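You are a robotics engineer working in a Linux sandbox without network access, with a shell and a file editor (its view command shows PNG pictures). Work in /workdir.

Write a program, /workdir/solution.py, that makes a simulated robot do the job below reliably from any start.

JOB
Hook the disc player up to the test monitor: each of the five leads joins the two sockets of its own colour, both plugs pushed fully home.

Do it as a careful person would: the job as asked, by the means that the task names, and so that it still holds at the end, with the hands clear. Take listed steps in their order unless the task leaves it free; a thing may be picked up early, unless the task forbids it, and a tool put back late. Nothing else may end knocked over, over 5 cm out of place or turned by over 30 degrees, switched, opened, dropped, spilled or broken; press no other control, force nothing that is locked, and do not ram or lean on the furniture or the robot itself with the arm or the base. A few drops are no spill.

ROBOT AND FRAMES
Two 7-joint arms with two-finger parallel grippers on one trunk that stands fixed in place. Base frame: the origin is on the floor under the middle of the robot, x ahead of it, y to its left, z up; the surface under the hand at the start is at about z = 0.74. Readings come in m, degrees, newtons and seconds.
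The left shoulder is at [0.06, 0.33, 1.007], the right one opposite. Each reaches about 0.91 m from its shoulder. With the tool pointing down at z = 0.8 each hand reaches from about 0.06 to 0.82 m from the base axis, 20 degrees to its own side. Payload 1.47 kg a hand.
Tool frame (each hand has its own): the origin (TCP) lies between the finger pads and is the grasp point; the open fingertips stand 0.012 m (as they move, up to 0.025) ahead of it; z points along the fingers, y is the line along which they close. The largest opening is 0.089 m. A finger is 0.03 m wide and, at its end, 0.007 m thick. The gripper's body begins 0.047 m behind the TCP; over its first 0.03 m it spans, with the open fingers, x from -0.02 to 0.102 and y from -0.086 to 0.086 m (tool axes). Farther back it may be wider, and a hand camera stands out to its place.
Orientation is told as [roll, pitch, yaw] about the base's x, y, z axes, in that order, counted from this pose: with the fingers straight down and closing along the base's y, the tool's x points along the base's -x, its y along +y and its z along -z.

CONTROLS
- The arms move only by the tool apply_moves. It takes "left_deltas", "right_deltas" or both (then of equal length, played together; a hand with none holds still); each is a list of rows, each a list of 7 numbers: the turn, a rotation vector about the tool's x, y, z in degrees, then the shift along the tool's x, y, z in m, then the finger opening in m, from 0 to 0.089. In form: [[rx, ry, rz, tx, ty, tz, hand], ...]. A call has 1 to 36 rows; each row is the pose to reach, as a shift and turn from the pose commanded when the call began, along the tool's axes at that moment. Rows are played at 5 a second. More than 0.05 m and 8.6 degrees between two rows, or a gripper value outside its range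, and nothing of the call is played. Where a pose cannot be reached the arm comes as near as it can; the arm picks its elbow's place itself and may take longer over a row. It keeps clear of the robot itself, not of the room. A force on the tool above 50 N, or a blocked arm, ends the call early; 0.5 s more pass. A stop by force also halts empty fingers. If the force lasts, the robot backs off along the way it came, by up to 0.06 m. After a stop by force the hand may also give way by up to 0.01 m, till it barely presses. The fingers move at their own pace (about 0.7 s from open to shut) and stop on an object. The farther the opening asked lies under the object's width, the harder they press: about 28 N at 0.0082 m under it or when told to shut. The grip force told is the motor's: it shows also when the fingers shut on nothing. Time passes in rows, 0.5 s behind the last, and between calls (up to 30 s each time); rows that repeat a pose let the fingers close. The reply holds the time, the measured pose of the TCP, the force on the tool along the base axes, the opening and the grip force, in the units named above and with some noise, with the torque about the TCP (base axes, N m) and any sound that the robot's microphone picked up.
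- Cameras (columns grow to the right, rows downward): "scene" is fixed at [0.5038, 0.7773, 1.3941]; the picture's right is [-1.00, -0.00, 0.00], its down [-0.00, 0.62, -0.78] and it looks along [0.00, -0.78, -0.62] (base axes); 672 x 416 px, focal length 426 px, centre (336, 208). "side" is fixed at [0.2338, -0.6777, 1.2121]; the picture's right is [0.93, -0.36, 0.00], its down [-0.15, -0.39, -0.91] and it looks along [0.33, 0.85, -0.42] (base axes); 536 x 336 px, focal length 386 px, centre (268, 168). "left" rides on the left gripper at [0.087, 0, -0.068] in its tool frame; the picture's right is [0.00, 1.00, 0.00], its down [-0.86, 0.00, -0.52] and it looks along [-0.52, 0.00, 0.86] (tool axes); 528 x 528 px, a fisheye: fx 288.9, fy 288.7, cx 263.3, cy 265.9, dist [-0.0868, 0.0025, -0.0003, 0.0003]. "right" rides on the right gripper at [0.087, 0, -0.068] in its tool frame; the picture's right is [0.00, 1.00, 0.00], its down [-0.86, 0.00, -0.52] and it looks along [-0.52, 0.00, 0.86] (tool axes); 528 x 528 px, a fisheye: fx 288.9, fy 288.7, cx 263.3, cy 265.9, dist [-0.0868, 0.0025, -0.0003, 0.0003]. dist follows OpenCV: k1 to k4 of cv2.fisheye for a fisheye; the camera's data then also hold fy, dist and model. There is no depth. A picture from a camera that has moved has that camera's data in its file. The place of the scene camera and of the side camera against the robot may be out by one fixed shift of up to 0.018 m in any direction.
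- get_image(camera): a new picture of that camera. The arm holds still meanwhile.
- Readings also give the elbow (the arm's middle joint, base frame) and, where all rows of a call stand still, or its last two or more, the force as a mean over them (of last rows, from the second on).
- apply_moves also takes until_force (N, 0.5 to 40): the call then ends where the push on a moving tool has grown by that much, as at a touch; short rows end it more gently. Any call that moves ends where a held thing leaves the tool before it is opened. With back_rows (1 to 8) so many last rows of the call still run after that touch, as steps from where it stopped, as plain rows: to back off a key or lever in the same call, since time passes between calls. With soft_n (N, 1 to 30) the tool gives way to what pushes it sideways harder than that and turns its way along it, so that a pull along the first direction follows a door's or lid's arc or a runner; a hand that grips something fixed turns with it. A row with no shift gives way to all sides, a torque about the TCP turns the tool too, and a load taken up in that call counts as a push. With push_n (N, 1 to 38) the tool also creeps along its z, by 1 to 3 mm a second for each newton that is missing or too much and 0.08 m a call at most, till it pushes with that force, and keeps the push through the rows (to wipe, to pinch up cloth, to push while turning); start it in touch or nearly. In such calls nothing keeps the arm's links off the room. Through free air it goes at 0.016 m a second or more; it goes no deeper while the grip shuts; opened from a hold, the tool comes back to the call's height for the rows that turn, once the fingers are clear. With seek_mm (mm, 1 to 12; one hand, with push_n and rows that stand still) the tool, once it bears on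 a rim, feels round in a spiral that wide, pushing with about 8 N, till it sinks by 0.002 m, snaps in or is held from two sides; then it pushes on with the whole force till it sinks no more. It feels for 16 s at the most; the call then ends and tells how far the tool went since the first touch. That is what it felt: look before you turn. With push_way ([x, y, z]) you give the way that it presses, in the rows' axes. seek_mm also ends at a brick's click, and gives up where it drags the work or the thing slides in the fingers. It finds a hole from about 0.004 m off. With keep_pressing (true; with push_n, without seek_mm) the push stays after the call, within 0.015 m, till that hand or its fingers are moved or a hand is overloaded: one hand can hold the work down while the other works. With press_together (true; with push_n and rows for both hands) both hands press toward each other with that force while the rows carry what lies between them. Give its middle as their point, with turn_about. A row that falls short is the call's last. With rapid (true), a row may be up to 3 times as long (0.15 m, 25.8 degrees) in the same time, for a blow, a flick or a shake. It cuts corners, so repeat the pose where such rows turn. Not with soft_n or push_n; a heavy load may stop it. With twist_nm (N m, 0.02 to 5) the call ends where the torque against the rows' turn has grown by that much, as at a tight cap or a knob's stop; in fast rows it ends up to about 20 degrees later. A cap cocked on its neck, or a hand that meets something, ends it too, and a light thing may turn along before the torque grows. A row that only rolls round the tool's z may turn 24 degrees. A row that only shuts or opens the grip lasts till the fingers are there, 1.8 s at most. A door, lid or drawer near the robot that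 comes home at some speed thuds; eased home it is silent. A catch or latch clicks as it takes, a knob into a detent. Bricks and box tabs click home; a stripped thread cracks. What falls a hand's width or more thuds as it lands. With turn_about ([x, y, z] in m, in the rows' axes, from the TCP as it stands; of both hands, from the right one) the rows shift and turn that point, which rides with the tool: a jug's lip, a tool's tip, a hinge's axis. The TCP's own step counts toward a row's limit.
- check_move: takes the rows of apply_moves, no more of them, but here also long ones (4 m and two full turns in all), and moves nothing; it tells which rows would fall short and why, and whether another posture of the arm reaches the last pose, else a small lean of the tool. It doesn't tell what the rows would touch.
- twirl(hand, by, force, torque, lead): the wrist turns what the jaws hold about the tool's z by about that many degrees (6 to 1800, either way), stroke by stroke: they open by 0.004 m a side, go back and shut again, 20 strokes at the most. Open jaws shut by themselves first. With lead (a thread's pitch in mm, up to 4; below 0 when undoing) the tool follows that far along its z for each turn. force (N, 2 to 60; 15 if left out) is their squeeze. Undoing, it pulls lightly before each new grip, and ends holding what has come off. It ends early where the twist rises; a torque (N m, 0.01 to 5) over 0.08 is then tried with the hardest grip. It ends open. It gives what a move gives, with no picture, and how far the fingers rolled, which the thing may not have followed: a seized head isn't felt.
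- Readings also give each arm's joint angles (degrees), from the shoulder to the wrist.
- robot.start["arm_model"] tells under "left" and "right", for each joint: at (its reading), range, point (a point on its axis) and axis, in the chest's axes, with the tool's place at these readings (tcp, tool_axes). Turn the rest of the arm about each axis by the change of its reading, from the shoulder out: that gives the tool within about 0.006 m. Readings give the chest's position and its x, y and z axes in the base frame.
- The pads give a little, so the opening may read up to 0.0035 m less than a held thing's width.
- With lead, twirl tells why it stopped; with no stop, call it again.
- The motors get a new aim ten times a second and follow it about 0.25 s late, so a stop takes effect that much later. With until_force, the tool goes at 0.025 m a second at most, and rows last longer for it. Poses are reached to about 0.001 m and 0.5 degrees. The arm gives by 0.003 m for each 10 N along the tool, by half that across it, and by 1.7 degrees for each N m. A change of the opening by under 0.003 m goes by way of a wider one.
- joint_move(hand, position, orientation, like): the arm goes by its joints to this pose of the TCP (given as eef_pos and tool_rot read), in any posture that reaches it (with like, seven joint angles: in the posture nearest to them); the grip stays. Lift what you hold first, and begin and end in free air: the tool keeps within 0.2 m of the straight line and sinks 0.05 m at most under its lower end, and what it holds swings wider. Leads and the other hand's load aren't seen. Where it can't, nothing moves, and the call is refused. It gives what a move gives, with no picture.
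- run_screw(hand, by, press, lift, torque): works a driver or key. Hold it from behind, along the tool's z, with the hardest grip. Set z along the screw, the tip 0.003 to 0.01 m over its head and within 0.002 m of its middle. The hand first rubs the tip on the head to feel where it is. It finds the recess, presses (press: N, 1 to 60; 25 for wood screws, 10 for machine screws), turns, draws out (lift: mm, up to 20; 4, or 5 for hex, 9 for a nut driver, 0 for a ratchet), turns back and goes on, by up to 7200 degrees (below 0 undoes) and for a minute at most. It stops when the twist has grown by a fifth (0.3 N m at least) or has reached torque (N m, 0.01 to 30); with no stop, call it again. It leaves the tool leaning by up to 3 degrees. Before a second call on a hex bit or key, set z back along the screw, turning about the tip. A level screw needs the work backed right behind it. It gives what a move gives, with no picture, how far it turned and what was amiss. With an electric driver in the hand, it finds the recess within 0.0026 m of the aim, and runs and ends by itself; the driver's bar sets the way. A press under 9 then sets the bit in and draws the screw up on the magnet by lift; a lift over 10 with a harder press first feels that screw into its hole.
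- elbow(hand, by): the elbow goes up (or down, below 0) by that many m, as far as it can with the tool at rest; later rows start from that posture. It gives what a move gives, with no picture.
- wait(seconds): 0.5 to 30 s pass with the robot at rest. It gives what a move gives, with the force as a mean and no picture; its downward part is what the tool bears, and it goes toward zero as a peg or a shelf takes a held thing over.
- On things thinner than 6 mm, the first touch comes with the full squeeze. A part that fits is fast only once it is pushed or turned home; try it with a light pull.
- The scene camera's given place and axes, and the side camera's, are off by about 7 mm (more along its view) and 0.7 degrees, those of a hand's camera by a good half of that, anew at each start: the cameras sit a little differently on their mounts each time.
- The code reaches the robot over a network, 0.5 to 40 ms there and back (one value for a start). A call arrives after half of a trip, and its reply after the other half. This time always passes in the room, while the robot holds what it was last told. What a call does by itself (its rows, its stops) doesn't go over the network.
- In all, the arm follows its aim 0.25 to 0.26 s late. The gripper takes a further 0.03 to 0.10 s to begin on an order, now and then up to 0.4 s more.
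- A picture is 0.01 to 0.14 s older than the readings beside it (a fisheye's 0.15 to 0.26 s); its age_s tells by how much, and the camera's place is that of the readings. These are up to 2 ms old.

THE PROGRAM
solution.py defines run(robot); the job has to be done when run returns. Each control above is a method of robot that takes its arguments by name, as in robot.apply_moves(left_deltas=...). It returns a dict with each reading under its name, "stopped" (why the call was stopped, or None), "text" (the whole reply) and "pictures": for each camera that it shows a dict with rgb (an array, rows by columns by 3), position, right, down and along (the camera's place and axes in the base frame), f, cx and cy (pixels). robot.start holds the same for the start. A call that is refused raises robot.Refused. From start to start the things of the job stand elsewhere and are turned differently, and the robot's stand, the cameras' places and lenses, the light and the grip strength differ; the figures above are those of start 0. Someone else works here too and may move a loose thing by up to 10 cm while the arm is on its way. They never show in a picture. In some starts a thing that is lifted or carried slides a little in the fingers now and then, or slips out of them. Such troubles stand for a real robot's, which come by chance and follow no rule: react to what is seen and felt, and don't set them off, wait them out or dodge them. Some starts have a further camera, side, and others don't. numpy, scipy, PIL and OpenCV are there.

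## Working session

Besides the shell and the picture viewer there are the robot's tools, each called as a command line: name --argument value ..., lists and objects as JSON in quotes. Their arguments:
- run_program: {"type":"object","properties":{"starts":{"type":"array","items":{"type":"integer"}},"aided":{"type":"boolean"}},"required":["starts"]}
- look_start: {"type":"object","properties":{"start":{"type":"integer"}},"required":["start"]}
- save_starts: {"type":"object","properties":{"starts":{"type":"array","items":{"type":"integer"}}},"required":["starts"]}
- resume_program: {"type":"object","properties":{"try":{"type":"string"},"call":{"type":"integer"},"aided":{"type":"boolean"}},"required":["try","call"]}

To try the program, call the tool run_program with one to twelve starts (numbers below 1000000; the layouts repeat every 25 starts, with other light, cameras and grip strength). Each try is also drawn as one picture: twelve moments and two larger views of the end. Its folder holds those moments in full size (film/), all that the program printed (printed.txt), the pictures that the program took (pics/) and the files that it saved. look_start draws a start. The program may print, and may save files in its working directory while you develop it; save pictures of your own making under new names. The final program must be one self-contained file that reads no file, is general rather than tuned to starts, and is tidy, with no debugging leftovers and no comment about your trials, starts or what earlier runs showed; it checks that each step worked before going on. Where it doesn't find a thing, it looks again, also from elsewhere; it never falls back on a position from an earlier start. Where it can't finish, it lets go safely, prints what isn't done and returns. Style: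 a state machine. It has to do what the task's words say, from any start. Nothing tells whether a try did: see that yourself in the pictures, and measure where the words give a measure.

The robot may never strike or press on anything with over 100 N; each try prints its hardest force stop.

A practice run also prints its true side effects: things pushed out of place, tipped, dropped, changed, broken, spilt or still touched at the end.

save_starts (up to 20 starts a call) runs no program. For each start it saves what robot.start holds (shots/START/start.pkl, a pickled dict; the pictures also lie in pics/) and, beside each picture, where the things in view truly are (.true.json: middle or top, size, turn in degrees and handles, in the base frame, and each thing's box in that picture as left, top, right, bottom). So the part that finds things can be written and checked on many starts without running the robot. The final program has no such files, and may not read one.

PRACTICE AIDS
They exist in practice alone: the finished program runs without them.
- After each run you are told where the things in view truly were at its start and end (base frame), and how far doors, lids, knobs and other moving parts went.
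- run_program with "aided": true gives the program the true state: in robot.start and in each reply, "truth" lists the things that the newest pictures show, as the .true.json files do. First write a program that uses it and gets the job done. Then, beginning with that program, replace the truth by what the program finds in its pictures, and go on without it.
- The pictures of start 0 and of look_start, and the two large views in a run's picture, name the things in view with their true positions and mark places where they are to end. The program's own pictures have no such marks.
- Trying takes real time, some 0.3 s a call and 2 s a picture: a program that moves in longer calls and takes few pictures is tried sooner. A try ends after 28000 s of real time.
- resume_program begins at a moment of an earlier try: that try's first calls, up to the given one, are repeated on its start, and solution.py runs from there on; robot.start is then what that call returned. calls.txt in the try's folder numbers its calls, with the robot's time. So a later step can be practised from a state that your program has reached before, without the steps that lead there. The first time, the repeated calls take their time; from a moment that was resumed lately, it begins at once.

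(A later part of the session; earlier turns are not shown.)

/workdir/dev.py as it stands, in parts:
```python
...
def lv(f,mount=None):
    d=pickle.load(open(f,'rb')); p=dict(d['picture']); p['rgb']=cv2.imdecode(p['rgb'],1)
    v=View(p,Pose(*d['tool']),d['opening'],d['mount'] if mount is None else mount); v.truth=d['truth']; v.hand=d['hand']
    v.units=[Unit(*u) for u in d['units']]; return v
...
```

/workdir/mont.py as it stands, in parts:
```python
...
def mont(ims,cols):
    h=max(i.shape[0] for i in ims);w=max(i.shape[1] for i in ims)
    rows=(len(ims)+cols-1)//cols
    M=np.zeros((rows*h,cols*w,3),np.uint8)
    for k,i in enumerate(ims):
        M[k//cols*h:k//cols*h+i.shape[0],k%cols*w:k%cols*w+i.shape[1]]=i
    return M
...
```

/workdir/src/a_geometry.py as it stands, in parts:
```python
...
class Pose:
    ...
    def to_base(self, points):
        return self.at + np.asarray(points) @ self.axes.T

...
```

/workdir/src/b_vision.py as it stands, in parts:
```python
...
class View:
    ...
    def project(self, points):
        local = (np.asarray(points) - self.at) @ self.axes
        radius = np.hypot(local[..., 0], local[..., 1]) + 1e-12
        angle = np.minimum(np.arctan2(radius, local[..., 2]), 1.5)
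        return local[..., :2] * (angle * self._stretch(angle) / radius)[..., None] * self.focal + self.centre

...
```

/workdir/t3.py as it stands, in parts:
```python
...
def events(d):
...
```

```bash
cd /workdir; cat src/c_rig.py src/d_plan.py
```

```text
# ---------------------------------------------------------------- arms

class Rig:
    """The two arms and their cameras, with the newest readings."""
    MOST_ROWS = 36

    def __init__(self, robot):
        self.robot, self.reading = robot, robot.start
        self.mount = {hand: np.zeros(6) for hand in HANDS}
        self.asked = {hand: min(self.opening(hand), WIDE_OPEN) for hand in HANDS}

    def pose(self, hand):
        turn = Rotation.from_euler("xyz", self.reading[f"{hand}_tool_rot"], degrees=True)
        return Pose.from_axes(self.reading[f"{hand}_eef_pos"], turn.as_matrix() @ TOOL_DOWN, 85 * SIDE[hand])

    def opening(self, hand):
        return float(self.reading[f"{hand}_width"])

    def force(self, hand):
        return np.array(self.reading.get(f"{hand}_mean force", self.reading[f"{hand}_force"]), float)

    def heard(self, sound):
        return any(line.startswith("heard") and sound in line for line in self.reading["text"].splitlines())

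    def look(self, hand):
        picture = self.robot.get_image(camera=hand)["pictures"][hand]
        return View(picture, self.pose(hand), self.opening(hand), self.mount[hand])

    def play(self, paths, **options):
        """Run each hand through its poses, a row for each.  False if the robot stopped on the way."""
        for first in range(0, max(map(len, paths.values())), self.MOST_ROWS):
            rows = {}
            for hand, poses in paths.items():
                now = self.pose(hand)
                rows[f"{hand}_deltas"] = [
                    [*Rotation.from_matrix(now.axes.T @ pose.axes).as_rotvec(degrees=True).tolist(),
                     *now.to_tool(pose.at).tolist(), self.asked[hand]]
                    for pose in poses[first:first + self.MOST_ROWS]]
            self.reading = self.robot.apply_moves(**rows, **options)
            if self.reading["stopped"]:
                return False
        return True

    def move_both(self, ways, step=0.045, hold=0, **options):
        """Take each hand through its waypoints in straight lines, then stand for some rows."""
        paths = {}
        for hand, waypoints in ways.items():
            poses = [self.pose(hand)]
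            for goal in waypoints:
                start = poses[-1]
                count = int(np.ceil(max(norm(goal.at - start.at) / step, norm(goal.angles - start.angles) / 7.5, 1)))
                poses += [start.toward(goal, (k + 1) / count) for k in range(count)]
            paths[hand] = poses[1:]
        length = max(map(len, paths.values())) + hold
        return self.play({hand: poses + poses[-1:] * (length - len(poses)) for hand, poses in paths.items()}, **options)

    def move(self, hand, *waypoints, **options):
        return self.move_both({hand: waypoints}, **options)

    def shift(self, hand, by, **options):
        return self.move(hand, self.pose(hand).shifted(by), **options)

    def aim(self, hand, point, place, **options):
        """Shift the tool so that a point in its frame comes to a place."""
        return self.shift(hand, place - self.pose(hand).to_base(point), **options)

    def grip(self, hand, opening):
        self.asked[hand] = opening
        self.play({hand: [self.pose(hand)] * 3})


# ---------------------------------------------------------------- planning

SHOULDER = np.array([0.06, 0.33, 1.007])
TOOL_LENGTH = 0.2467
ARM_REACH = 0.695
YAW_RANGE = (-22, 185)  # of the left hand; the right one's is its mirror image
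POSTURES = ((0, 0), (0, 10), (8, 10), (12, 15), (15, 20), (20, 22))  # lean and roll, to reach farther

GRIP_SETBACK = 0.005  # the fingers' middle behind the plug's
DEEP, SHALLOW = 0.0012, 0.0046  # fingertips over the bench: down to it, or clear of a cable on it
PINCH_OPENING = 0.016


@dataclass
class Step:
    """One piece of work: a plug goes into a unit, or a plug or a spot of its cable goes elsewhere."""
    colour: str
    hand: str
    at: np.ndarray
    yaw: float
    unit: Unit = None
    lean: float = 0.0
    roll: float = 0.0
    by_cable: bool = False
    to: Plug = None


def tool_yaw(hand, yaw):
    return wrap(yaw, 85 * SIDE[hand])


def reachable(hand, pose, spare=0.0):
    flange = pose.at - TOOL_LENGTH * pose.axes[:, 2]
    return (norm(flange - SHOULDER * [1, SIDE[hand], 1]) <= ARM_REACH + spare
            and YAW_RANGE[0] <= SIDE[hand] * pose.yaw <= YAW_RANGE[1])


def posture_for(hand, unit, colour):
    """The least lean and roll with which the hand reaches this socket."""
    seat = unit.seat(colour)
    toward = np.sign(seat[1] - SHOULDER[1] * SIDE[hand])
    for lean, roll in POSTURES:
        pose = Pose(seat, 0.0, lean, roll * toward)
        if reachable(hand, pose.shifted(-0.02 * pose.axes[:, 2])):
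            break
    return lean, roll * toward


def grip_pose(hand, at, yaw, bench, lean=0.0, height=DEEP):
    """The pose with the fingertips on both sides of this place, at a height over the bench."""
    pose = Pose(np.zeros(3), tool_yaw(hand, yaw), lean)
    tips = np.r_[at[:2], bench + height + FINGER_HALF_WIDTH * np.sin(np.radians(lean))]
    return pose.shifted(tips - pose.to_base([0, 0, FINGER_TIP]))


def clears_units(pose, opening, units, margin=0.003):
    """Whether fingers, gripper body and camera keep off the units."""
    half = opening / 2
    fingers = [[x, sign * (half + y), z] for y, z in ((0.007, FINGER_TIP), (0.013, 0.01), (0.016, -0.017),
                                                      (0.024, -0.033), (0.034, -0.041))
               for x in (-FINGER_HALF_WIDTH, 0, FINGER_HALF_WIDTH) for sign in (1, -1)]
    body = [[x, y, z] for x, y in ((-0.03, -0.086), (-0.03, 0), (-0.03, 0.086), (0.03, -0.086), (0.03, 0.086),
                                   (0.06, -0.04), (0.06, 0.04), (0.105, -0.02), (0.105, 0.02))
            for z in (-0.047, -0.1, -0.16)]
    points = pose.to_base(fingers + body)
    return all(unit.distance(points).min() > margin for unit in units)


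def finger_zones(inner, opening, along):
    across = np.arange(inner, opening * 500 + 9.1, 1.5)
    return patch(along, np.r_[across, -across])


def room_for_fingers(chart, plug, hand, units, lean):
    """The opening and the fingertips' height with which this plug can be taken, or None."""
    others = chart.others(plug.colour)
    thick = chart.distance_to(chart.distance_to(~others) > 0.0042) < 0.0065

    def cover(image, points):
        return chart.sample(image, laid_out(points, plug.at, plug.yaw)).mean()

    if cover(others, patch(range(-18, 7, 2), (-3, 0, 3))) > 0.08:
        return None
    for height, obstacles in ((DEEP, others), (SHALLOW, thick)):
        for opening in (0.025, 0.021, 0.018):
            pose = grip_pose(hand, plug.at - GRIP_SETBACK * plug.axis, plug.yaw, chart.bench, lean, height)
            if (cover(obstacles, finger_zones(8, opening, range(-21, 12, 2))) < 0.01
                    and reachable(hand, pose, 0.015) and clears_units(pose, opening, units)):
                return opening, height
    return None


def cable_spots(chart, colour, near):
    """Places on a cable, each with the cable's yaw there, the nearest to a place first."""
    mask = chart.mask[colour]
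    cells = chart.points[mask & (chart.distance_to(chart.distance_to(~mask) > 0.0042) > 0.016)]
    spots, left = [], np.ones(len(cells), bool)
    for i in np.argsort(np.linalg.norm(cells - near, axis=1)):
        if left[i]:
            apart = np.linalg.norm(cells - cells[i], axis=1)
            left &= apart > 0.008
            piece = cells[apart < 0.014]
            _, spread, axes = np.linalg.svd(piece - piece.mean(0), full_matrices=False)
            if len(piece) > 30 and np.ptp(piece @ axes[0]) > 0.022 and spread[1] < 0.35 * spread[0]:
                spots.append((piece.mean(0), yaw_of(axes[0] * np.sign(axes[0] @ (near - cells[i])))))
    return spots


def can_pinch(chart, colour, hand, at, yaw, units):
    pose = grip_pose(hand, at, yaw, chart.bench)
    zones = laid_out(finger_zones(0, PINCH_OPENING, range(-17, 18, 2)), at, yaw)
    return (chart.sample(chart.others(colour), zones).mean() < 0.01 and reachable(hand, pose, 0.015)
            and clears_units(pose, PINCH_OPENING, units))


def resting_place(chart, colour, hand, units, near, avoid=None):
    """A free place close by, and a yaw, in which a plug is easy to take with this hand."""
    anchors = [unit.seat(colour) for unit in units if colour in unit.plugged]
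    cable = chart.points[chart.mask[colour]]
    root = anchors[0] - [0.1, 0, 0] if anchors else cable.mean(0) if len(cable) else near - [0, SIDE[hand] * 0.2, 0]
    room = np.minimum(chart.distance_to(chart.others(colour) | ~chart.seen), chart.distance_to(chart.bulky) - 0.01)
    best = None
    for at in chart.points[::10, ::10].reshape(-1, 3):
        if norm(at - near) > 0.25 or at[0] < 0.33 or any(not 0.2 < norm(at - seat) < 0.41 for seat in anchors):
            continue
        yaw = SIDE[hand] * np.clip(SIDE[hand] * tool_yaw(hand, yaw_of(at - root)), 25, 140)
        if min(unit.distance(at) for unit in units) < 0.07 or not reachable(hand, Pose(at, yaw)):
            continue
        free = chart.sample(room, laid_out(patch((-30, -15, 0, 15, 30), (0,)), at, yaw)).min()
        worth = min(free, 0.03) - 0.06 * norm(at - near) - (avoid is not None and norm(at - avoid) < 0.04)
        if best is None or worth > best[0]:
            best = worth, Plug(colour, np.r_[at[:2], chart.bench + PLUG_RADIUS], float(yaw))


class Planner:
    """Chooses the next step from the map of the bench."""

    def __init__(self, chart, units, plugs, setbacks):
        self.chart, self.units, self.plugs, self.setbacks = chart, units, plugs, setbacks

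    def next_step(self, colours):
        for colour in sorted(colours, key=self.rank):
            step = self.step_for(colour)
            if step:
                return step
        return None

    def rank(self, colour):
        """A begun lead comes first, then those that plugged leads would cover."""
        begun = any(colour in unit.plugged for unit in self.units.values())
        gaps = [min(norm(plug.at - socket) for unit in self.units.values() for socket in unit.sockets)
                for plug in self.plugs[colour]]
        cable = self.chart.points[self.chart.mask[colour]]
        return not begun, min(gaps, default=1.0) - (cable[:, 0].mean() if len(cable) else 0.0)

    def ends(self, colour):
        """For each hand whose unit still lacks this lead, its plug, or None if that isn't in sight."""
        hands = [hand for hand in HANDS if colour not in self.units[hand].plugged]
        plugs = sorted(self.plugs[colour], key=lambda plug: -plug.at[1])
        if len(hands) == 2 and len(plugs) == 1:
            middle = self.chart.points[self.chart.mask[colour]].mean(0)
            plugs.insert(int(plugs[0].at[1] > middle[1]), None)
        return dict(zip(hands, plugs + [None, None]))

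    def step_for(self, colour):
        ends = self.ends(colour)
        steps = []
        for hand, plug in ends.items():
            step = plug and self.plug_in(plug, hand)
            if step:
                steps.append(step)
            elif plug:
                step = self.relay(plug, hand) or self.pull(colour, hand, plug.at)
                if step:
                    return step
        if steps:
            return min(steps, key=lambda step: max([norm(step.unit.seat(colour) - plug.at) for hand, plug
                                                    in ends.items() if plug and hand != step.hand], default=0))
        for hand, plug in ends.items():
            if plug is None and self.chart.mask[colour].any():
                cable = self.chart.points[self.chart.mask[colour]]
                return self.pull(colour, hand, cable[np.argmax(SIDE[hand] * cable[:, 1])])
        return None

    def troubled(self, plug):
        """Whether taking this plug where it lies has failed twice."""
        return sum(colour == plug.colour and norm(at - plug.at) < 0.025 for colour, at in self.setbacks) >= 2

    def plug_in(self, plug, hand):
        unit = self.units[hand]
        lean, roll = posture_for(hand, unit, plug.colour)
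        if self.troubled(plug) or not room_for_fingers(self.chart, plug, hand, self.units.values(), lean):
            return None
        return Step(plug.colour, hand, plug.at, plug.yaw, unit, lean, roll)

    def relay(self, plug, for_hand):
        """Have either hand lay the plug where it is easier to take."""
        rest = resting_place(self.chart, plug.colour, for_hand, self.units.values(), plug.at, plug.at)
        for hand in sorted(HANDS, key=lambda hand: hand != for_hand):
            if rest and not self.troubled(plug) and room_for_fingers(self.chart, plug, hand, self.units.values(), 0):
                to = Plug(plug.colour, rest.at, rest.yaw if hand == for_hand else 0.0)
                if reachable(hand, Pose(to.at, tool_yaw(hand, to.yaw))):
                    return Step(plug.colour, hand, plug.at, plug.yaw, to=to)
        return None

    def pull(self, colour, for_hand, end):
        """Draw an end of the lead into the open by its cable."""
        units = self.units.values()
        rest = resting_place(self.chart, colour, for_hand, units, end, end)
        for at, yaw in cable_spots(self.chart, colour, end) if rest else ():
            if (any(colour in unit.plugged and norm(unit.seat(colour) - at) < 0.16 for unit in units)
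                    or any(name == colour and norm(place - at) < 0.02 for name, place in self.setbacks)):
                continue
            to = rest.at - norm(at - end) * rest.axis
            for hand in sorted(HANDS, key=lambda hand: hand != for_hand):
                for turn in (0, 180):
                    goal = grip_pose(hand, to, rest.yaw + turn, self.chart.bench)
                    if (can_pinch(self.chart, colour, hand, at, yaw + turn, units) and reachable(hand, goal)
                            and clears_units(goal, PINCH_OPENING, units)
                            and abs(goal.yaw - tool_yaw(hand, yaw + turn)) < 120):
                        return Step(colour, hand, at, yaw + turn, by_cable=True, to=Plug(colour, to, goal.yaw))
        return None
```

```bash
cd /workdir; cat src/e_job.py
```

```text
# ---------------------------------------------------------------- the job

class State(Enum):
    FIND_UNITS = "find_units"
    CALIBRATE = "calibrate"
    PLAN = "plan"
    TAKE_PLUG = "take_plug"
    TAKE_CABLE = "take_cable"
    CARRY = "carry"
    INSERT = "insert"
    RELEASE = "release"
    LAY_DOWN = "lay_down"
    RESEAT = "reseat"
    CHECK = "check"
    DONE = "done"


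class Job:
    """Each state is a method that does its piece of work and gives the next state."""
    MOST_STATES = 300
    MOST_STEPS_A_LEAD = 12
    TRAVEL_HEIGHT = 0.10  # of the TCP over the bench
    RELEASE_OPENING = 0.023

    # Where the hands look for the units: their y, left and right.
    SEARCH_POSTS = ((0.26, -0.08), (0.38, 0.04), (0.12, -0.22), (0.48, -0.36))
    # Where a hand looks at its unit from, to calibrate: back, outward, up; yaw, lean, roll.
    CALIBRATION_POSTS = ((0.20, 0.0, 0.20, 0, 0, 0), (0.14, 0.01, 0.08, 10, 15, 20), (0.12, 0.0, 0.07, 0, 25, 0),
                         (0.10, 0.02, 0.06, 40, 0, 0), (0.09, 0.0, 0.04, 0, 0, 0))
    # Where the hands look at the bench from: back and outward from the units' middle, height; yaw.
    LOOKOUTS = ((0.18, 0.25, 0.26, 0), (0.10, 0.36, 0.22, 25), (0.28, 0.17, 0.20, 0))

    def __init__(self, robot):
        self.robot, self.rig = robot, Rig(robot)
        self.units = {}
        self.rig.dev_units = self.units  #DEV
        self.bench = BENCH_GUESS
        self.chart = self.step = None
        self.held_middle = self.held_axis = None  # in the tool's frame
        self.setbacks = []  # colour and place of grips that failed
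        self.phantoms = []  # colour and place of what proved to be no plug
        self.steps_taken = Counter()
        self.rounds = Counter()

    def run(self):
        state = State.FIND_UNITS
        for _ in range(self.MOST_STATES):
            if state is State.DONE:
                break
            self.rounds[state] += 1
            log("STATE", state.name)  #DEV
            try:
                state = getattr(self, state.value)()
            except self.robot.Refused as refusal:
                print(f"A call was refused: {refusal}")
                self.let_go()
                state = State.PLAN if self.chart else State.FIND_UNITS
        self.let_go()
        self.report()

    # ------------------------------------------------------------ helpers

    @property
    def middle(self):
        return np.mean([unit.centre for unit in self.units.values()], axis=0)

    @property
    def open_leads(self):
        return [colour for colour in COLOURS if any(colour not in unit.plugged for unit in self.units.values())]

    def lookout(self, hand, index=0):
        back, outward, height, yaw = self.LOOKOUTS[index]
        at = np.r_[self.middle[:2] + [-back, SIDE[hand] * outward], self.bench + height]
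        return Pose(at, SIDE[hand] * yaw)

    def way(self, hand, goal):
        """Waypoints to a pose: up, out from beside the units, across, and in again."""
        now = self.rig.pose(hand)
        height = self.bench + self.TRAVEL_HEIGHT
        front = min((unit.centre[0] for unit in self.units.values()), default=0.7) - 0.03
        ends = [pose.at_height(max(pose.at[2], height)) for pose in (now, goal)]
        gates = [pose.shifted([min(front - pose.at[0], 0), 0, 0]) for pose in ends]
        points = [now]
        for pose in (ends[0], *gates, ends[1], goal):
            if norm(pose.at - points[-1].at) > 0.004 or norm(pose.angles - points[-1].angles) > 1 or pose is goal:
                points.append(pose)
        return points[1:]

    def travel(self, goals, hold=2):
        """Take empty hands to these poses, and a hand that would be in the way aside."""
        for hand, other in (HANDS, HANDS[::-1]):
            if other not in goals:
                self.make_room(hand, goals[hand].at[1])
        for _ in range(2):
            if self.rig.move_both({hand: self.way(hand, goal) for hand, goal in goals.items()}, hold=hold):
                break

    def make_room(self, hand, y):
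        other = HANDS[hand == "left"]
        pose = self.rig.pose(other)
        lacking = 0.3 - SIDE[hand] * (y - pose.at[1])
        if lacking > 0.02:
            self.rig.move(other, *self.way(other, pose.shifted([0, SIDE[other] * lacking, 0])))

    def rise(self, hand, by=0.065, hold=0):
        """Draw the fingers straight back."""
        self.rig.shift(hand, -by * self.rig.pose(hand).axes[:, 2], step=0.02, hold=hold)

    def let_go(self):
        """Put down what the hands hold and take them up, clear of everything."""
        for hand in HANDS:
            if self.rig.asked[hand] == 0:
                pose = self.rig.pose(hand)
                self.rig.move(hand, pose.at_height(self.bench + FINGER_TIP), step=0.005, until_force=5)
                self.rig.grip(hand, self.RELEASE_OPENING)
                self.rise(hand)
        if self.units:
            self.travel({hand: self.lookout(hand) for hand in HANDS})

    def report(self):
        if not self.units:
            print("Not done: the player and the monitor were not found.")
        for colour in self.open_leads:
            names = [("player", "monitor")[unit.has_screen] for unit in self.units.values()
                     if colour not in unit.plugged]
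            print(f"Not done: the {colour} lead is not home in the {' and the '.join(names)}.")
        if self.units and not self.open_leads:
            print("All five leads are plugged in at both ends.")

    def locate(self, view, unit, ignore=None):
        """Find the unit in this picture, also if it has been moved."""
        if track_unit(view, unit, ignore=ignore):
            return True
        found = search_unit(view, unit.centre, (0.11, 0.11), unit.colours)
        if found:
            found.plugged = unit.plugged
            if track_unit(view, found, ignore=ignore):
                log("unit moved", unit.centre, found.centre)  #DEV
                unit.centre, unit.yaw = found.centre, found.yaw
                return True
        log("unit not located")  #DEV
        return False

    def chart_around(self, view, at, reach=0.13):
        return BenchMap([view], self.units.values(), self.bench, at - reach, at + reach)

    def holds_plug(self, hand):
        return 0.0112 < self.rig.opening(hand) < 0.0146

    def give_up_grip(self, why):
        """Note the setback, open the fingers where they are and draw them back."""
        log("GIVE UP", why)  #DEV
        step = self.step
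        self.setbacks.append((step.colour, step.at))
        if self.rig.asked[step.hand] == 0:
            self.rig.grip(step.hand, 0.02)
        self.rise(step.hand)
        return State.PLAN

    def descend(self, hand, pose):
        """Bring the open fingers down to a pose.  Gives by how much something kept them above it."""
        tips = np.array([0, 0, FINGER_TIP])
        place = pose.to_base(tips)
        self.rig.move(hand, pose.shifted(0.036 * UP), step=0.02)
        self.rig.aim(hand, tips, place + 0.017 * UP, step=0.01, until_force=8)
        if self.rig.pose(hand).to_base(tips)[2] - place[2] < 0.021:
            self.rig.aim(hand, tips, place, step=0.003, until_force=5)
        return self.rig.pose(hand).to_base(tips)[2] - place[2]

    # ------------------------------------------------------------ states

    def find_units(self):
        """Look along the bench until two rows of sockets are found."""
        if self.rounds[State.FIND_UNITS] > 4:
            return State.DONE
        self.units.clear()
        found = []
        for ys in self.SEARCH_POSTS:
            self.travel({hand: Pose(np.array([0.55, y, self.bench + 0.22]), 0, 22) for hand, y in zip(HANDS, ys)})
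            for hand, y in zip(HANDS, ys):
                view = self.rig.look(hand)
                for aside in (0.0, 0.13, -0.13):
                    unit = search_unit(view, np.array([0.71, y + aside, self.bench + SOCKET_HEIGHT]), (0.12, 0.08))
                    if unit and all(norm(unit.centre - other.centre) > 0.2 for other in found):
                        found.append(unit)
                    if len(found) == 2:
                        self.units.update(zip(HANDS, sorted(found, key=lambda unit: -unit.centre[1])))
                        return State.CALIBRATE
        return State.FIND_UNITS

    def calibrate(self):
        """Fit each hand camera's mount on its unit's sockets, and tell the monitor by its dark top."""
        views = {hand: [] for hand in HANDS}
        for back, outward, up, yaw, lean, roll in self.CALIBRATION_POSTS:
            self.rig.move_both({hand: [Pose(unit.centre + [-back, SIDE[hand] * outward, up], SIDE[hand] * yaw, lean,
                                            SIDE[hand] * roll)] for hand, unit in self.units.items()}, hold=2)
            for hand in HANDS:
                views[hand].append(self.rig.look(hand))
        mounts = {hand: fit_mount(views[hand], self.units[hand]) for hand in HANDS}
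        if any(mount is None for mount in mounts.values()):
            return State.FIND_UNITS
        self.rig.mount = mounts
        self.bench = self.middle[2] - SOCKET_HEIGHT

        def brightness(hand):
            unit, view = self.units[hand], views[hand][0]
            top = laid_out(patch(range(45, 80, 10), range(-40, 41, 10)), unit.centre + CASE[2][1] * UP, unit.yaw)
            return np.median(view.sample(view.tones[2], top))

        self.units[min(HANDS, key=brightness)].has_screen = True
        log("units", [(u.centre.round(4), round(u.yaw, 1), u.has_screen) for u in self.units.values()])  #DEV
        return State.PLAN

    def plan(self):
        """Map the bench, from more places if a plug is missing, and choose the next step."""
        colours = [colour for colour in self.open_leads if self.steps_taken[colour] < self.MOST_STEPS_A_LEAD]
        if not colours:
            return State.CHECK
        views = []
        self.rig.asked = dict.fromkeys(HANDS, WIDE_OPEN)
        for index in range(len(self.LOOKOUTS)):
            self.travel({hand: self.lookout(hand, index) for hand in HANDS})
            for hand in HANDS:
                views.append(self.rig.look(hand))
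                if index == 0:
                    self.locate(views[-1], self.units[hand])
            self.chart = BenchMap(views, self.units.values(), self.bench,
                                  self.middle - [0.45, 0.56, 0], self.middle + [0.14, 0.56, 0])
            plugs, missing = {}, 0
            for colour in colours:
                count = sum(colour not in unit.plugged for unit in self.units.values())
                plugs[colour] = [plug for plug in self.chart.find_plugs(colour) if not any(
                    name == colour and norm(at - plug.at) < 0.02 for name, at in self.phantoms)][:count]
                missing += count - sum(plug.score > 0.75 for plug in plugs[colour])
            log("plugs", [(c[0], p.at[:2].round(3).tolist(), p.yaw, round(p.score, 2)) for c in plugs for p in plugs[c]], "missing", missing)  #DEV
            if not missing:
                break
        self.step = Planner(self.chart, self.units, plugs, self.setbacks).next_step(colours)
        if self.step is None:
            return State.CHECK
        log("STEP", self.step.colour, self.step.hand, self.step.at, self.step.yaw, self.step.lean, self.step.roll, "cable" * self.step.by_cable, self.step.to)  #DEV
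        self.steps_taken[self.step.colour] += 1
        return State.TAKE_CABLE if self.step.by_cable else State.TAKE_PLUG

    def take_plug(self):
        """Look at the plug from close by, come down round it and grip it."""
        step, rig, hand = self.step, self.rig, self.step.hand
        if step.unit or step.to:
            self.make_room(hand, step.unit.seat(step.colour)[1] if step.unit else step.to.at[1])
        rig.asked[hand] = 0.025
        for _ in range(3):
            pose = grip_pose(hand, step.at, step.yaw, self.bench, step.lean)
            self.travel({hand: pose.shifted(0.065 * UP)})
            view = rig.look(hand)
            chart = self.chart_around(view, step.at)
            plugs = chart.find_plugs(step.colour)
            if not plugs:
                self.phantoms.append((step.colour, step.at))
                return State.PLAN
            plug = refine_plug(view, min(plugs, key=lambda plug: norm(plug.at - step.at)))
            log("refined", plug.at, plug.yaw, plug.score, "by", plug.at - step.at)  #DEV
            in_place = norm(plug.at - step.at) < 0.015 and abs(wrap(plug.yaw - step.yaw)) < 15
            step.at, step.yaw = plug.at, plug.yaw
            room = room_for_fingers(chart, plug, hand, self.units.values(), step.lean)
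            if in_place or room is None:
                break
        if room is None:
            self.setbacks.append((step.colour, step.at))
            return self.give_up_grip("no room")
        rig.asked[hand], height = room
        pose = grip_pose(hand, plug.at - GRIP_SETBACK * plug.axis, plug.yaw, self.bench, step.lean, height)
        short = self.descend(hand, pose)
        log("room", room, "short", short)  #DEV
        if height + short > SHALLOW + 0.002:
            return self.give_up_grip("blocked")
        if rig.reading["stopped"]:
            rig.shift(hand, 0.001 * UP)
        rig.grip(hand, 0.0)
        if not self.holds_plug(hand):
            return self.give_up_grip("width")
        pose = rig.pose(hand)
        self.held_middle = pose.to_tool(plug.at) * [1, 0, 1]
        self.held_axis = heading(pose.yaw) @ pose.axes
        fit_held_plug(rig.look(hand), step.colour, self.held_middle, self.held_axis, None)  #DEV
        return State.CARRY if step.unit else State.LAY_DOWN

    def take_cable(self):
        """Pinch the cable at the planned spot."""
        step, rig, hand = self.step, self.rig, self.step.hand
        self.make_room(hand, step.to.at[1])
        rig.asked[hand] = PINCH_OPENING
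        self.travel({hand: grip_pose(hand, step.at, step.yaw, self.bench).shifted(0.065 * UP)})
        chart = self.chart_around(rig.look(hand), step.at, 0.06)
        spots = [(at, step.yaw + wrap(2 * (yaw - step.yaw)) / 2) for at, yaw in cable_spots(chart, step.colour, step.at)]
        spots = [(at, yaw) for at, yaw in spots if norm(at - step.at) < 0.025
                 and can_pinch(chart, step.colour, hand, at, yaw, self.units.values())]
        if not spots or self.descend(hand, grip_pose(hand, *spots[0], self.bench, height=0.0)) > 0.0025:
            return self.give_up_grip("no cable")
        rig.grip(hand, 0.0)
        if not 0.001 < rig.opening(hand) < 0.007:
            return self.give_up_grip("cable width")
        return State.LAY_DOWN

    def lay_down(self):
        """Put the held plug or cable on a free place of the bench."""
        step, rig, hand = self.step, self.rig, self.step.hand
        now = rig.pose(hand)
        to = step.to or resting_place(self.chart, step.colour, hand, self.units.values(), now.at)
        to = to or Plug(step.colour, now.at - [0.1, 0, 0], now.yaw)
        goal = grip_pose(hand, to.at, to.yaw, self.bench, now.lean)
        height = max(now.at[2], self.bench + 0.06)
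        if rig.move(hand, now.at_height(height), goal.at_height(height), step=0.02) or rig.opening(hand) > 0.001:
            rig.move(hand, rig.pose(hand).at_height(goal.at[2]), step=0.005, until_force=5)
        rig.grip(hand, 0.02)
        self.rise(hand)
        return State.PLAN

    def facing(self, gap, up=0.0):
        """The pose with the held plug's pin this far before its socket."""
        step = self.step
        pose = Pose(np.zeros(3), tool_yaw(step.hand, step.unit.yaw), step.lean, step.roll)
        return pose.shifted(self.before_socket(gap) + up * UP - pose.to_base(self.pin))

    def before_socket(self, gap):
        return self.step.unit.socket(self.step.colour) - gap * self.step.unit.inward

    @property
    def pin(self):
        return self.held_middle + PIN_TIP * self.held_axis

    def pin_depth(self):
        return (self.rig.pose(self.step.hand).to_base(self.pin) - self.before_socket(0)) @ self.step.unit.inward

    def held_outline(self, view):
        tool = view.tool
        rings = plug_rings(tool.to_base(self.held_middle), tool.axes @ self.held_axis, ((-0.03, 0.009), (0.03, 0.009)))
        return view.outline(rings)

    def carry(self):
        """Bring the plug before its socket, and look where the unit stands now."""
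        step, rig, hand = self.step, self.rig, self.step.hand
        now = rig.pose(hand)
        lifted = now.shifted(0.05 * UP - 0.012 * heading(now.yaw))
        way = [now.shifted(0.015 * UP), lifted, self.facing(0.07, 0.05), self.facing(0.022, 0.055)]
        for _ in range(3):
            arrived = rig.move(hand, *way, step=0.025, hold=2)
            if not self.holds_plug(hand):
                return self.give_up_grip("lost")
            if not arrived:
                return State.LAY_DOWN
            view = rig.look(hand)
            before = step.unit.centre
            if self.locate(view, step.unit, self.held_outline(view)) and norm(step.unit.centre - before) < 0.01:
                log("unit", step.unit.centre, step.unit.yaw, "by", step.unit.centre - before)  #DEV
                return State.INSERT
            way = [self.facing(0.04, 0.075)]
        return State.LAY_DOWN

    def insert(self):
        """Line the pin up with the hole, feel it go in, and push until the plug snaps home."""
        step, rig, hand, inward = self.step, self.rig, self.step.hand, self.step.unit.inward
        rig.move(hand, self.facing(0.018, 0.02), step=0.02)
        if not rig.move(hand, self.facing(0.016), step=0.005, until_force=8):
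            return self.back_out("blocked")
        rig.aim(hand, self.pin, self.before_socket(0.008), step=0.004, hold=2)
        view = rig.look(hand)
        sunk, tipped, score = fit_held_plug(view, step.colour, self.held_middle, self.held_axis,
                                            view.disc(step.unit, step.colour))
        if not self.holds_plug(hand) or score < 0.6 or abs(sunk) > 0.0025 or abs(tipped) > 8:
            return self.back_out("slid")
        for aside, up in ((0, 0), (0, 0.002), (0, -0.002), (0.002, 0), (-0.002, 0)):
            offset = aside * step.unit.frame[1] + up * UP
            if self.pin_depth() > -0.004:
                rig.aim(hand, self.pin, self.before_socket(0.007) + offset, step=0.004)
            rig.aim(hand, self.pin, self.before_socket(0.003) + offset, step=0.002)
            log("aimed", (rig.pose(hand).to_base(self.pin) - self.before_socket(0)) @ step.unit.frame.T * 1000)  #DEV
            rig.aim(hand, self.pin, self.before_socket(-0.011) + offset, step=0.001, until_force=6)
            log("pushed", (rig.pose(hand).to_base(self.pin) - self.before_socket(0)) @ step.unit.frame.T * 1000)  #DEV
            if self.pin_depth() > 0.005:
                self.push_home(hand, inward)
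                return State.RELEASE
        return self.back_out("missed")

    def push_home(self, hand, inward):
        """Push on to the snap, and a little more."""
        for _ in range(6):
            if self.rig.heard("snap") or -self.rig.force(hand) @ inward > 25:
                break
            self.rig.shift(hand, 0.004 * inward, step=0.001, until_force=15)
        self.rig.shift(hand, 0.003 * inward, step=0.001, until_force=10)
        log("home", self.pin_depth(), self.rig.force(hand))  #DEV

    def back_out(self, why):
        """Take the plug away from the panel again."""
        log("BACK OUT", why)  #DEV
        hand = self.step.hand
        self.rig.move(hand, self.rig.pose(hand).shifted(-0.015 * self.step.unit.inward), self.facing(0.05, 0.05),
                      step=0.02)
        return State.LAY_DOWN if self.holds_plug(hand) else self.give_up_grip("lost")

    def release(self):
        """Ease the push, let go, and see whether the plug sits home."""
        step, rig, hand = self.step, self.rig, self.step.hand
        rig.shift(hand, rig.force(hand) * 0.0003)
        rig.grip(hand, self.RELEASE_OPENING)
        self.rise(hand, hold=2)
        view = rig.look(hand)
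        step.unit.plugged.add(step.colour)
        proud = fit_seated_plug(view, step.unit, step.colour) if self.locate(view, step.unit) else 0.0
        if proud is None:
            step.unit.plugged.discard(step.colour)
        return State.PLAN

    def check(self):
        return State.DONE


def run(robot):
    Job(robot).run()
```

View /workdir/start0/pics/000_scene.png

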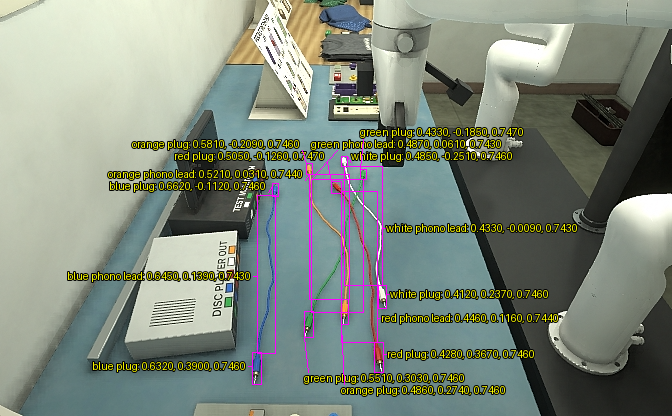

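```bash
cd /workdir; cat t5.py; cat t3.py; ls runs; sed -n 1,110p runs/008_start10/log.txt | cut -c1-230
```

```text
from t3 import *
rows=[]
for d in ('runs/008_start10','runs/008_start1'):
    seen=set()
    for view,col,st,mid,ax in events(d):
        for kind,n in ((st[:3],view),)+((('CAR',view-1),) if st=='INSERT' else ()):
            v=lv(f'{d}/v{n:03d}.pkl')
            if (col,kind,v.hand) in seen: continue
            seen.add((col,kind,v.hand))
            s=np.arange(-0.035,0.04,0.0002); a=np.arange(-0.008,0.008,0.0002)
            pts=v.tool.to_base(mid+s[None,:,None]*ax+a[:,None,None]*np.array([0,1,0]))
            im=np.stack([v.sample(v.rgb[...,k].astype(np.float32),pts) for k in (2,1,0)],-1)
            g=np.clip(255*(im/255)**0.6*1.2,0,255).astype(np.uint8)
            nrm=np.clip((im+3)/v.bench_colour[::-1]/(((im+3)/v.bench_colour[::-1]).mean(-1,keepdims=True))*110,0,255).astype(np.uint8)
            o=np.hstack([g,nrm[:,200:]]).copy()
            for t in (0.015,0.02): cv2.line(o,(int((t+0.035)/0.0002),0),(int((t+0.035)/0.0002),10),(0,255,255))
            cv2.putText(o,f'{n}{v.hand[0]} {kind}',(3,15),0,0.5,(0,255,255),1); rows.append((col,kind,o))
rows.sort(key=lambda r:r[:2]); print(len(rows))
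cv2.imwrite('v/a.png',mont([r[2] for r in rows],4))
from dev import *
import re
def events(d):
    "held-views: (view, colour, hand, kind, middle, axis)"
    out=[];view=None
    for l in open(d+'/log.txt'):
        if 'VIEW' in l: view=int(l.split()[2])
        if l.startswith('STEP'): col=l.split()[1]
        if l.startswith('STATE'): st=l.split()[1]
        if l.startswith('refined'): at=np.array(re.search(r'\[(.*?)\]',l).group(1).split(),float)
        if l.startswith('held'):
            if st=='TAKE_PLUG':
                v=lv(f'{d}/v{view:03d}.pkl'); mid=v.tool.to_tool(at)*[1,0,1]; ax=heading(v.tool.yaw)@v.tool.axes
            out.append((view,col,st,mid,ax))
    return out
def crop(v,col,mid,ax,z=4,paint=True):
    x0,y0=int(v.centre[0])-40,int(v.centre[1])-10
    im=cv2.resize(v.rgb[y0:y0+140,x0:x0+80,::-1],None,fx=z,fy=z,interpolation=cv2.INTER_CUBIC)
    im=np.clip(im*1.5,0,255).astype(np.uint8)
    pm=cv2.resize(v.paint[col][y0:y0+140,x0:x0+80],None,fx=z,fy=z); pm=cv2.cvtColor((pm*255).astype(np.uint8),cv2.COLOR_GRAY2BGR)
    for part in (BODY,BOOT):
        p=(v.project(plug_rings(v.tool.to_base(mid),v.tool.axes@ax,part))-[x0,y0]+0.5)*z-0.5
        cv2.polylines(pm,[cv2.convexHull(np.round(p).astype(np.int32))],True,(0,0,255),1)
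    return np.hstack([im,pm]) if paint else im
if __name__=='__main__':
  ims=[]
  for d in ('runs/008_start10','runs/008_start1'):
    seen=set()
    for view,col,st,mid,ax in events(d):
        v=lv(f'{d}/v{view:03d}.pkl')
        if (col,st,v.hand) in seen or v.hand=='left' and d.endswith('10'): continue
        seen.add((col,st,v.hand))
        if st=='INSERT' or col in('white','blue'):
            im=crop(v,col,mid,ax,3); cv2.putText(im,f'{view}{v.hand[0]} {st[:3]}',(5,20),0,0.6,(0,255,255),1); ims.append(im)
  print(len(ims)); cv2.imwrite('v/a.png',mont(ims[:20],5))
003_start0
004_start0
005_start0
006_start102
006_start103
006_start106
006_start110
006_start111
006_start112
006_start114
006_start116
006_start118
006_start119
006_start121
006_start124
007_start21
007_start24
007_start3
008_start1
008_start10
STATE FIND_UNITS
   #1 t=2.4 apply  l n9 [0.5495, 0.2596, 0.9608] [0.0, -21.9, -0.1] F[0.73, -0.08, -0.04] w0.0887 r n9 [0.5483, -0.0813, 0.9612] [-0.1, -21.9, -0.1] F[-0.2, -0.08, 0.1] w0.0889 
   #2 VIEW 0 left real 4
   #3 VIEW 1 right real 8
STATE CALIBRATE
   #4 t=5.7 apply  l n5 [0.4805, 0.2305, 0.9729] [0.1, -0.3, -0.1] F[-0.5, 0.12, 0.12] w0.0887 r n5 [0.4988, -0.0408, 0.972] [0.1, -0.2, 0.1] F[-0.67, 0.3, -0.24] w0.0889 
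   #5 VIEW 2 left real 12
   #6 VIEW 3 right real 13
   #7 t=7.5 apply  l n6 [0.5383, 0.2398, 0.8509] [20.5, -13.9, 4.9] F[0.61, 0.05, -0.41] w0.0887 r n6 [0.5554, -0.0533, 0.8519] [-20.5, -13.7, -4.6] F[0.35, 0.27, -0.43] w0.0889 
   #8 VIEW 4 left real 17
   #9 VIEW 5 right real 18
   #10 t=9.3 apply  l n6 [0.5614, 0.23, 0.8439] [0.2, -25.0, -0.2] F[-0.13, -0.21, 0.24] w0.0887 r n6 [0.5754, -0.0408, 0.8432] [-0.2, -25.3, 0.1] F[0.06, 0.23, 0.22] w0.0889 
   #11 VIEW 6 left real 21
   #12 VIEW 7 right real 23
   #13 t=11.8 apply  l n9 [0.5793, 0.2499, 0.8324] [0.2, 0.0, 40.3] F[0.13, -0.06, 0.19] w0.0887 r n9 [0.596, -0.0615, 0.8339] [-0.1, 0.2, -40.2] F[-0.33, -0.21, 0.01] w0.0889 
   #14 VIEW 8 left real 27
   #15 VIEW 9 right real 29
   #16 t=14.0 apply  l n8 [0.5907, 0.2303, 0.8132] [-0.3, 0.2, -0.2] F[0.26, 0.11, 0.19] w0.0887 r n8 [0.6056, -0.0418, 0.8126] [0.0, -0.2, 0.1] F[0.04, 0.34, 0.24] w0.0889 
   #17 VIEW 10 left real 33
   #18 VIEW 11 right real 34
calibrate [ 9.0000e-04 -4.3000e-03  4.7000e-03  6.0000e-04  1.0700e-02  7.3000e-03
  6.7440e-01  2.3460e-01  7.7140e-01 -2.2636e+00] [240, 155, 240, 167, 204] fit 0.26 1.0
calibrate [ 2.500e-03  1.000e-04 -4.200e-03 -4.700e-03  2.200e-03  9.000e-04
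  6.959e-01 -3.900e-02  7.735e-01  5.945e-01] [240, 144, 240, 175, 212] fit 0.15 1.0
units [(array([0.6744, 0.2346, 0.7714]), -2.3, False), (array([ 0.6959, -0.039 ,  0.7735]), 0.6, True)]
STATE PLAN
   #19 t=18.4 apply  l n9 [0.5046, 0.3461, 0.9994] [0.1, -0.2, 0.2] F[-0.63, 0.1, 0.43] w0.0887 r n9 [0.5048, -0.1537, 0.9978] [0.0, -0.2, 0.0] F[-0.21, -0.21, 0.59] w0.0889 
   #20 VIEW 12 left real 42
   #21 VIEW 13 right real 45
plugs [('r', [0.444, -0.188], -90.0, 1.0), ('r', [0.426, 0.312], 90.0, 0.99), ('o', [0.604, -0.1], -90.0, 0.99), ('o', [0.58, 0.4], 96.0, 0.96), ('g', [0.592, -0.226], -84.0, 1.0), ('g', [0.558, 0.274], 90.0, 0.99), ('b', [0.628, 
STEP blue right [ 0.6584 -0.1616  0.7458] -84.0 0 0.0  None
STATE TAKE_PLUG
   #22 t=25.0 apply  r n16 [0.6581, -0.1613, 0.8315] [-0.4, 0.1, -83.8] F[0.02, -0.08, -0.22] w0.0248 
   #23 VIEW 14 right real 55
refined [ 0.6547 -0.1641  0.7458] -87.0448 0.9529 by [-0.0037 -0.0025  0.    ]
   #24 t=26.5 apply  r n2 [0.6552, -0.158, 0.8021] [0.1, 0.0, -87.2] F[-0.9, -0.1, -0.5] w0.0248 
   #25 t=27.8 apply {'until_force': 8} r n2 [0.6545, -0.1609, 0.7827] [0.1, 0.0, -87.2] F[-0.2, -0.2, 0.4] w0.0248 
   #26 t=29.6 apply {'until_force': 5} r n6 [0.6544, -0.1585, 0.7674] [0.2, 0.0, -87.2] F[0.4, -1.1, 1.5] w0.0248 
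room (0.025, 0.0012) short 0.0014
   #27 t=31.0 apply  r n3 [0.6545, -0.1584, 0.7664] [0.2, 0.0, -87.2] F[0.04, 0.0, 0.11] w0.0129 
   #28 VIEW 15 right real 65
held [-1.42 -2.45 -0.54] 0.97
STATE CARRY
   #29 t=36.0 apply  r n19 [0.6397, -0.0726, 0.8491] [0.0, 0.3, 0.7] F[0.15, 0.35, 0.05] w0.0129 
   #30 VIEW 16 right real 82
unit [ 0.6958 -0.0386  0.7735] 0.6561 by [ 0.0002 -0.0001  0.    ]
STATE INSERT
   #31 t=37.1 apply  r n2 [0.6466, -0.0716, 0.8142] [0.0, -0.2, 0.6] F[-0.3, 0.8, 0.3] w0.0129 
   #32 t=38.7 apply {'until_force': 8} r n5 [0.6464, -0.0715, 0.794] [-0.1, -0.2, 0.6] F[0.9, 0.8, 0.8] w0.0129 
   #33 t=40.2 apply  r n5 [0.6554, -0.0731, 0.7942] [-0.1, -0.2, 0.6] F[0.2, -0.03, -0.05] w0.0129 
   #34 VIEW 17 right real 96
held [14.29 -0.89 -0.95] 0.81
BACK OUT slid
   #35 t=42.3 apply  r n4 [0.6121, -0.0726, 0.8442] [-0.1, -0.1, 0.6] F[1.3, 0.7, 0.0] w0.0129 
STATE LAY_DOWN
   #36 t=47.1 apply  r n18 [0.5343, -0.0818, 0.8448] [-0.3, -0.1, -122.7] F[-0.8, 0.3, 0.0] w0.0129 
   #37 t=50.8 apply {'until_force': 5} r n16 [0.5346, -0.0819, 0.7662] [-0.3, -0.1, -122.6] F[-0.7, -0.2, 0.2] w0.0129 
   #38 t=52.2 apply  r n3 [0.5347, -0.0814, 0.7663] [-0.3, -0.1, -122.6] F[0.11, -0.32, -0.07] w0.0195 
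   #39 t=53.5 apply  r n4 [0.5359, -0.0802, 0.832] [-0.3, -0.1, -122.6] F[1.8, 0.6, -0.2] w0.0195 
STATE PLAN
   #40 t=58.2 apply  l n21 [0.5043, 0.3484, 0.9993] [0.1, -0.2, -0.3] F[-0.24, 0.22, -0.17] w0.0887 r n21 [0.5042, -0.1518, 0.9982] [-0.1, -0.1, 0.0] F[0.02, -0.16, 0.3] w0.0883 
   #41 VIEW 18 left real 142
   #42 VIEW 19 right real 144
plugs [('r', [0.445, -0.188], -90.0, 1.0), ('r', [0.427, 0.312], 90.0, 0.99), ('o', [0.605, -0.102], -90.0, 0.98), ('o', [0.583, 0.4], 90.0, 0.98), ('g', [0.593, -0.226], -84.0, 1.0), ('g', [0.559, 0.274], 90.0, 0.99), ('b', [0.64
STEP blue left [0.6427 0.3685 0.7458] 60.0 0 -0.0  None
STATE TAKE_PLUG
   #43 t=63.9 apply  l n12 [0.6407, 0.3697, 0.8306] [0.1, 0.0, 60.0] F[0.09, 0.16, -0.13] w0.0242 
   #44 VIEW 20 left real 153
refined [0.6427 0.368  0.7458] 59.9941 0.9242 by [ 0.0001 -0.0005  0.    ]
   #45 t=65.4 apply  l n2 [0.6401, 0.3634, 0.806] [0.1, -0.1, 60.0] F[0.1, -0.6, 0.1] w0.0242 
   #46 t=66.7 apply {'until_force': 8} l n2 [0.6405, 0.363, 0.7862] [0.1, 0.0, 60.0] F[-0.5, -0.2, -0.8] w0.0242 
   #47 t=68.4 apply {'until_force': 5} l n6 [0.6409, 0.3647, 0.7683] [0.1, 0.0, 60.0] F[-0.3, -0.3, -0.1] w0.0242 
room (0.025, 0.0046) short -0.0011
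   #48 t=70.0 apply  l n3 [0.6409, 0.3647, 0.7697] [0.1, 0.0, 60.0] F[0.12, -0.11, 0.26] w0.0132 
   #49 VIEW 21 left real 162
held [ 1.05 -1.96 -0.27] 0.91
STATE CARRY
   #50 t=74.2 apply  l n16 [0.6223, 0.2703, 0.8503] [-0.3, -0.1, -1.7] F[0.49, 0.2, -0.12] w0.0132 
   #51 VIEW 22 left real 177
unit [0.674  0.2348 0.7714] -2.1531 by [ 0.0002 -0.0006  0.    ]
STATE INSERT
   #52 t=75.6 apply  l n2 [0.6268, 0.2698, 0.816] [0.0, 0.1, -2.1] F[1.3, 0.1, 0.3] w0.0132 
   #53 t=77.1 apply {'until_force': 8} l n5 [0.6283, 0.2686, 0.7944] [0.1, 0.2, -2.1] F[0.1, 0.5, -0.5] w0.0132 
   #54 t=78.4 apply  l n4 [0.6346, 0.2702, 0.7955] [0.0, 0.2, -2.1] F[0.33, 0.06, -0.05] w0.0132 
   #55 VIEW 23 left real 193
held [ 1.19 -1.63 -1.83] 0.89
   #56 t=80.3 apply  l n4 [0.6419, 0.2681, 0.7955] [0.0, 0.2, -2.1] F[-0.2, 0.9, 0.1] w0.0132 
aimed [-2.0648 -0.9183  0.0658]
   #57 t=83.5 apply {'until_force': 6} l n14 [0.6508, 0.2691, 0.7957] [0.1, 0.4, -2.1] F[0.4, -0.5, 0.0] w0.0132 ["stopped in row 13 (left hand): the force on the tool changed by as much as was asked; the commanded pose now lies o
pushed [6.7072 0.457  0.157 ]
   #58 t=85.0 apply {'until_force': 15} l n5 [0.6513, 0.2692, 0.7956] [0.2, 0.3, -2.4] F[-7.2, 2.2, 2.6] w0.0132 
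   #59 t=86.5 apply {'until_force': 15} l n5 [0.6557, 0.2688, 0.7955] [0.3, 0.3, -2.3] F[-7.9, 2.5, 2.9] w0.0132 ['heard: snap']
   #60 t=87.7 apply {'until_force': 10} l n3 [0.6577, 0.2691, 0.7954] [0.3, 0.6, -2.4] F[-12.1, 2.1, 4.1] w0.0132 
home 0.0135 [-12.1   2.1   4.1]
STATE RELEASE
   #61 t=88.4 apply  l n1 [0.6575, 0.2692, 0.7953] [0.2, 0.2, -2.4] F[-0.1, 1.7, -3.4] w0.0132 
   #62 t=89.7 apply  l n3 [0.6579, 0.2684, 0.7972] [-0.2, -0.1, -2.4] F[-0.36, 0.12, -0.61] w0.0229 
   #63 t=91.4 apply  l n6 [0.6572, 0.2701, 0.8619] [-0.2, -0.2, -2.4] F[-0.2, -0.1, 0.25] w0.0229 
   #64 VIEW 24 left real 228
seated blue [-0.73 -0.31  0.15] 0.96
STATE PLAN
   #65 t=94.2 apply  l n9 [0.5068, 0.3475, 1.0013] [0.4, 0.3, 0.0] F[-0.61, 0.11, 0.27] w0.0884 r n9 [0.5054, -0.1519, 1.0002] [-0.1, -0.1, 0.0] F[0.33, -0.22, 0.13] w0.0883 
   #66 VIEW 25 left real 233
   #67 VIEW 26 right real 235
plugs [('r', [0.445, -0.189], -90.0, 0.99), ('r', [0.427, 0.313], 90.0, 0.99), ('o', [0.605, -0.101], -90.0, 0.98), ('o', [0.581, 0.401], 90.0, 0.97), ('g', [0.591, -0.227], -90.0, 1.0), ('g', [0.557, 0.273], 84.0, 0.8), ('b', [0.
STEP blue right [ 0.5352 -0.0872  0.7458] -126.0 0 0.0  None
STATE TAKE_PLUG
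   #68 t=100.2 apply  r n20 [0.5335, -0.0876, 0.8307] [-0.2, 0.0, -126.0] F[-0.17, 0.23, -0.07] w0.0254 
   #69 VIEW 27 right real 244
refined [ 0.5314 -0.0914  0.7458] -125.2543 0.935 by [-0.0037 -0.0042  0.    ]
```

```bash
cd /workdir; cat > t6.py <<'E'
from t3 import *
ims=[]
for d in ('runs/008_start10','runs/008_start1'):
    seen=set()
    for view,col,st,mid,ax in events(d):
        if st!='INSERT': continue
        v=lv(f'{d}/v{view-1:03d}.pkl')
        if (col,v.hand) in seen: continue
        seen.add((col,v.hand))
        x0,y0=int(v.centre[0])-45,int(v.centre[1])-40
        im=cv2.resize(v.rgb[y0:y0+170,x0:x0+90,::-1],None,fx=3,fy=3,interpolation=cv2.INTER_CUBIC)
        im=np.clip(255*(im/255)**0.7*1.1,0,255).astype(np.uint8)
        for s in (-0.0275,-0.0155,0.0105,0.0155,0.0275):
            p=(v.project(v.tool.to_base(mid+s*ax))-[x0,y0]+0.5)*3-0.5
            cv2.line(im,(0,int(p[1])),(20,int(p[1])),(0,255,255))
        cv2.putText(im,f'{view-1}{v.hand[0]}',(25,20),0,0.6,(0,255,255),1); ims.append(im)
print(len(ims)); cv2.imwrite('v/a.png',mont(ims[:14],7))
E
python3 t6.py
```

```text
19
```

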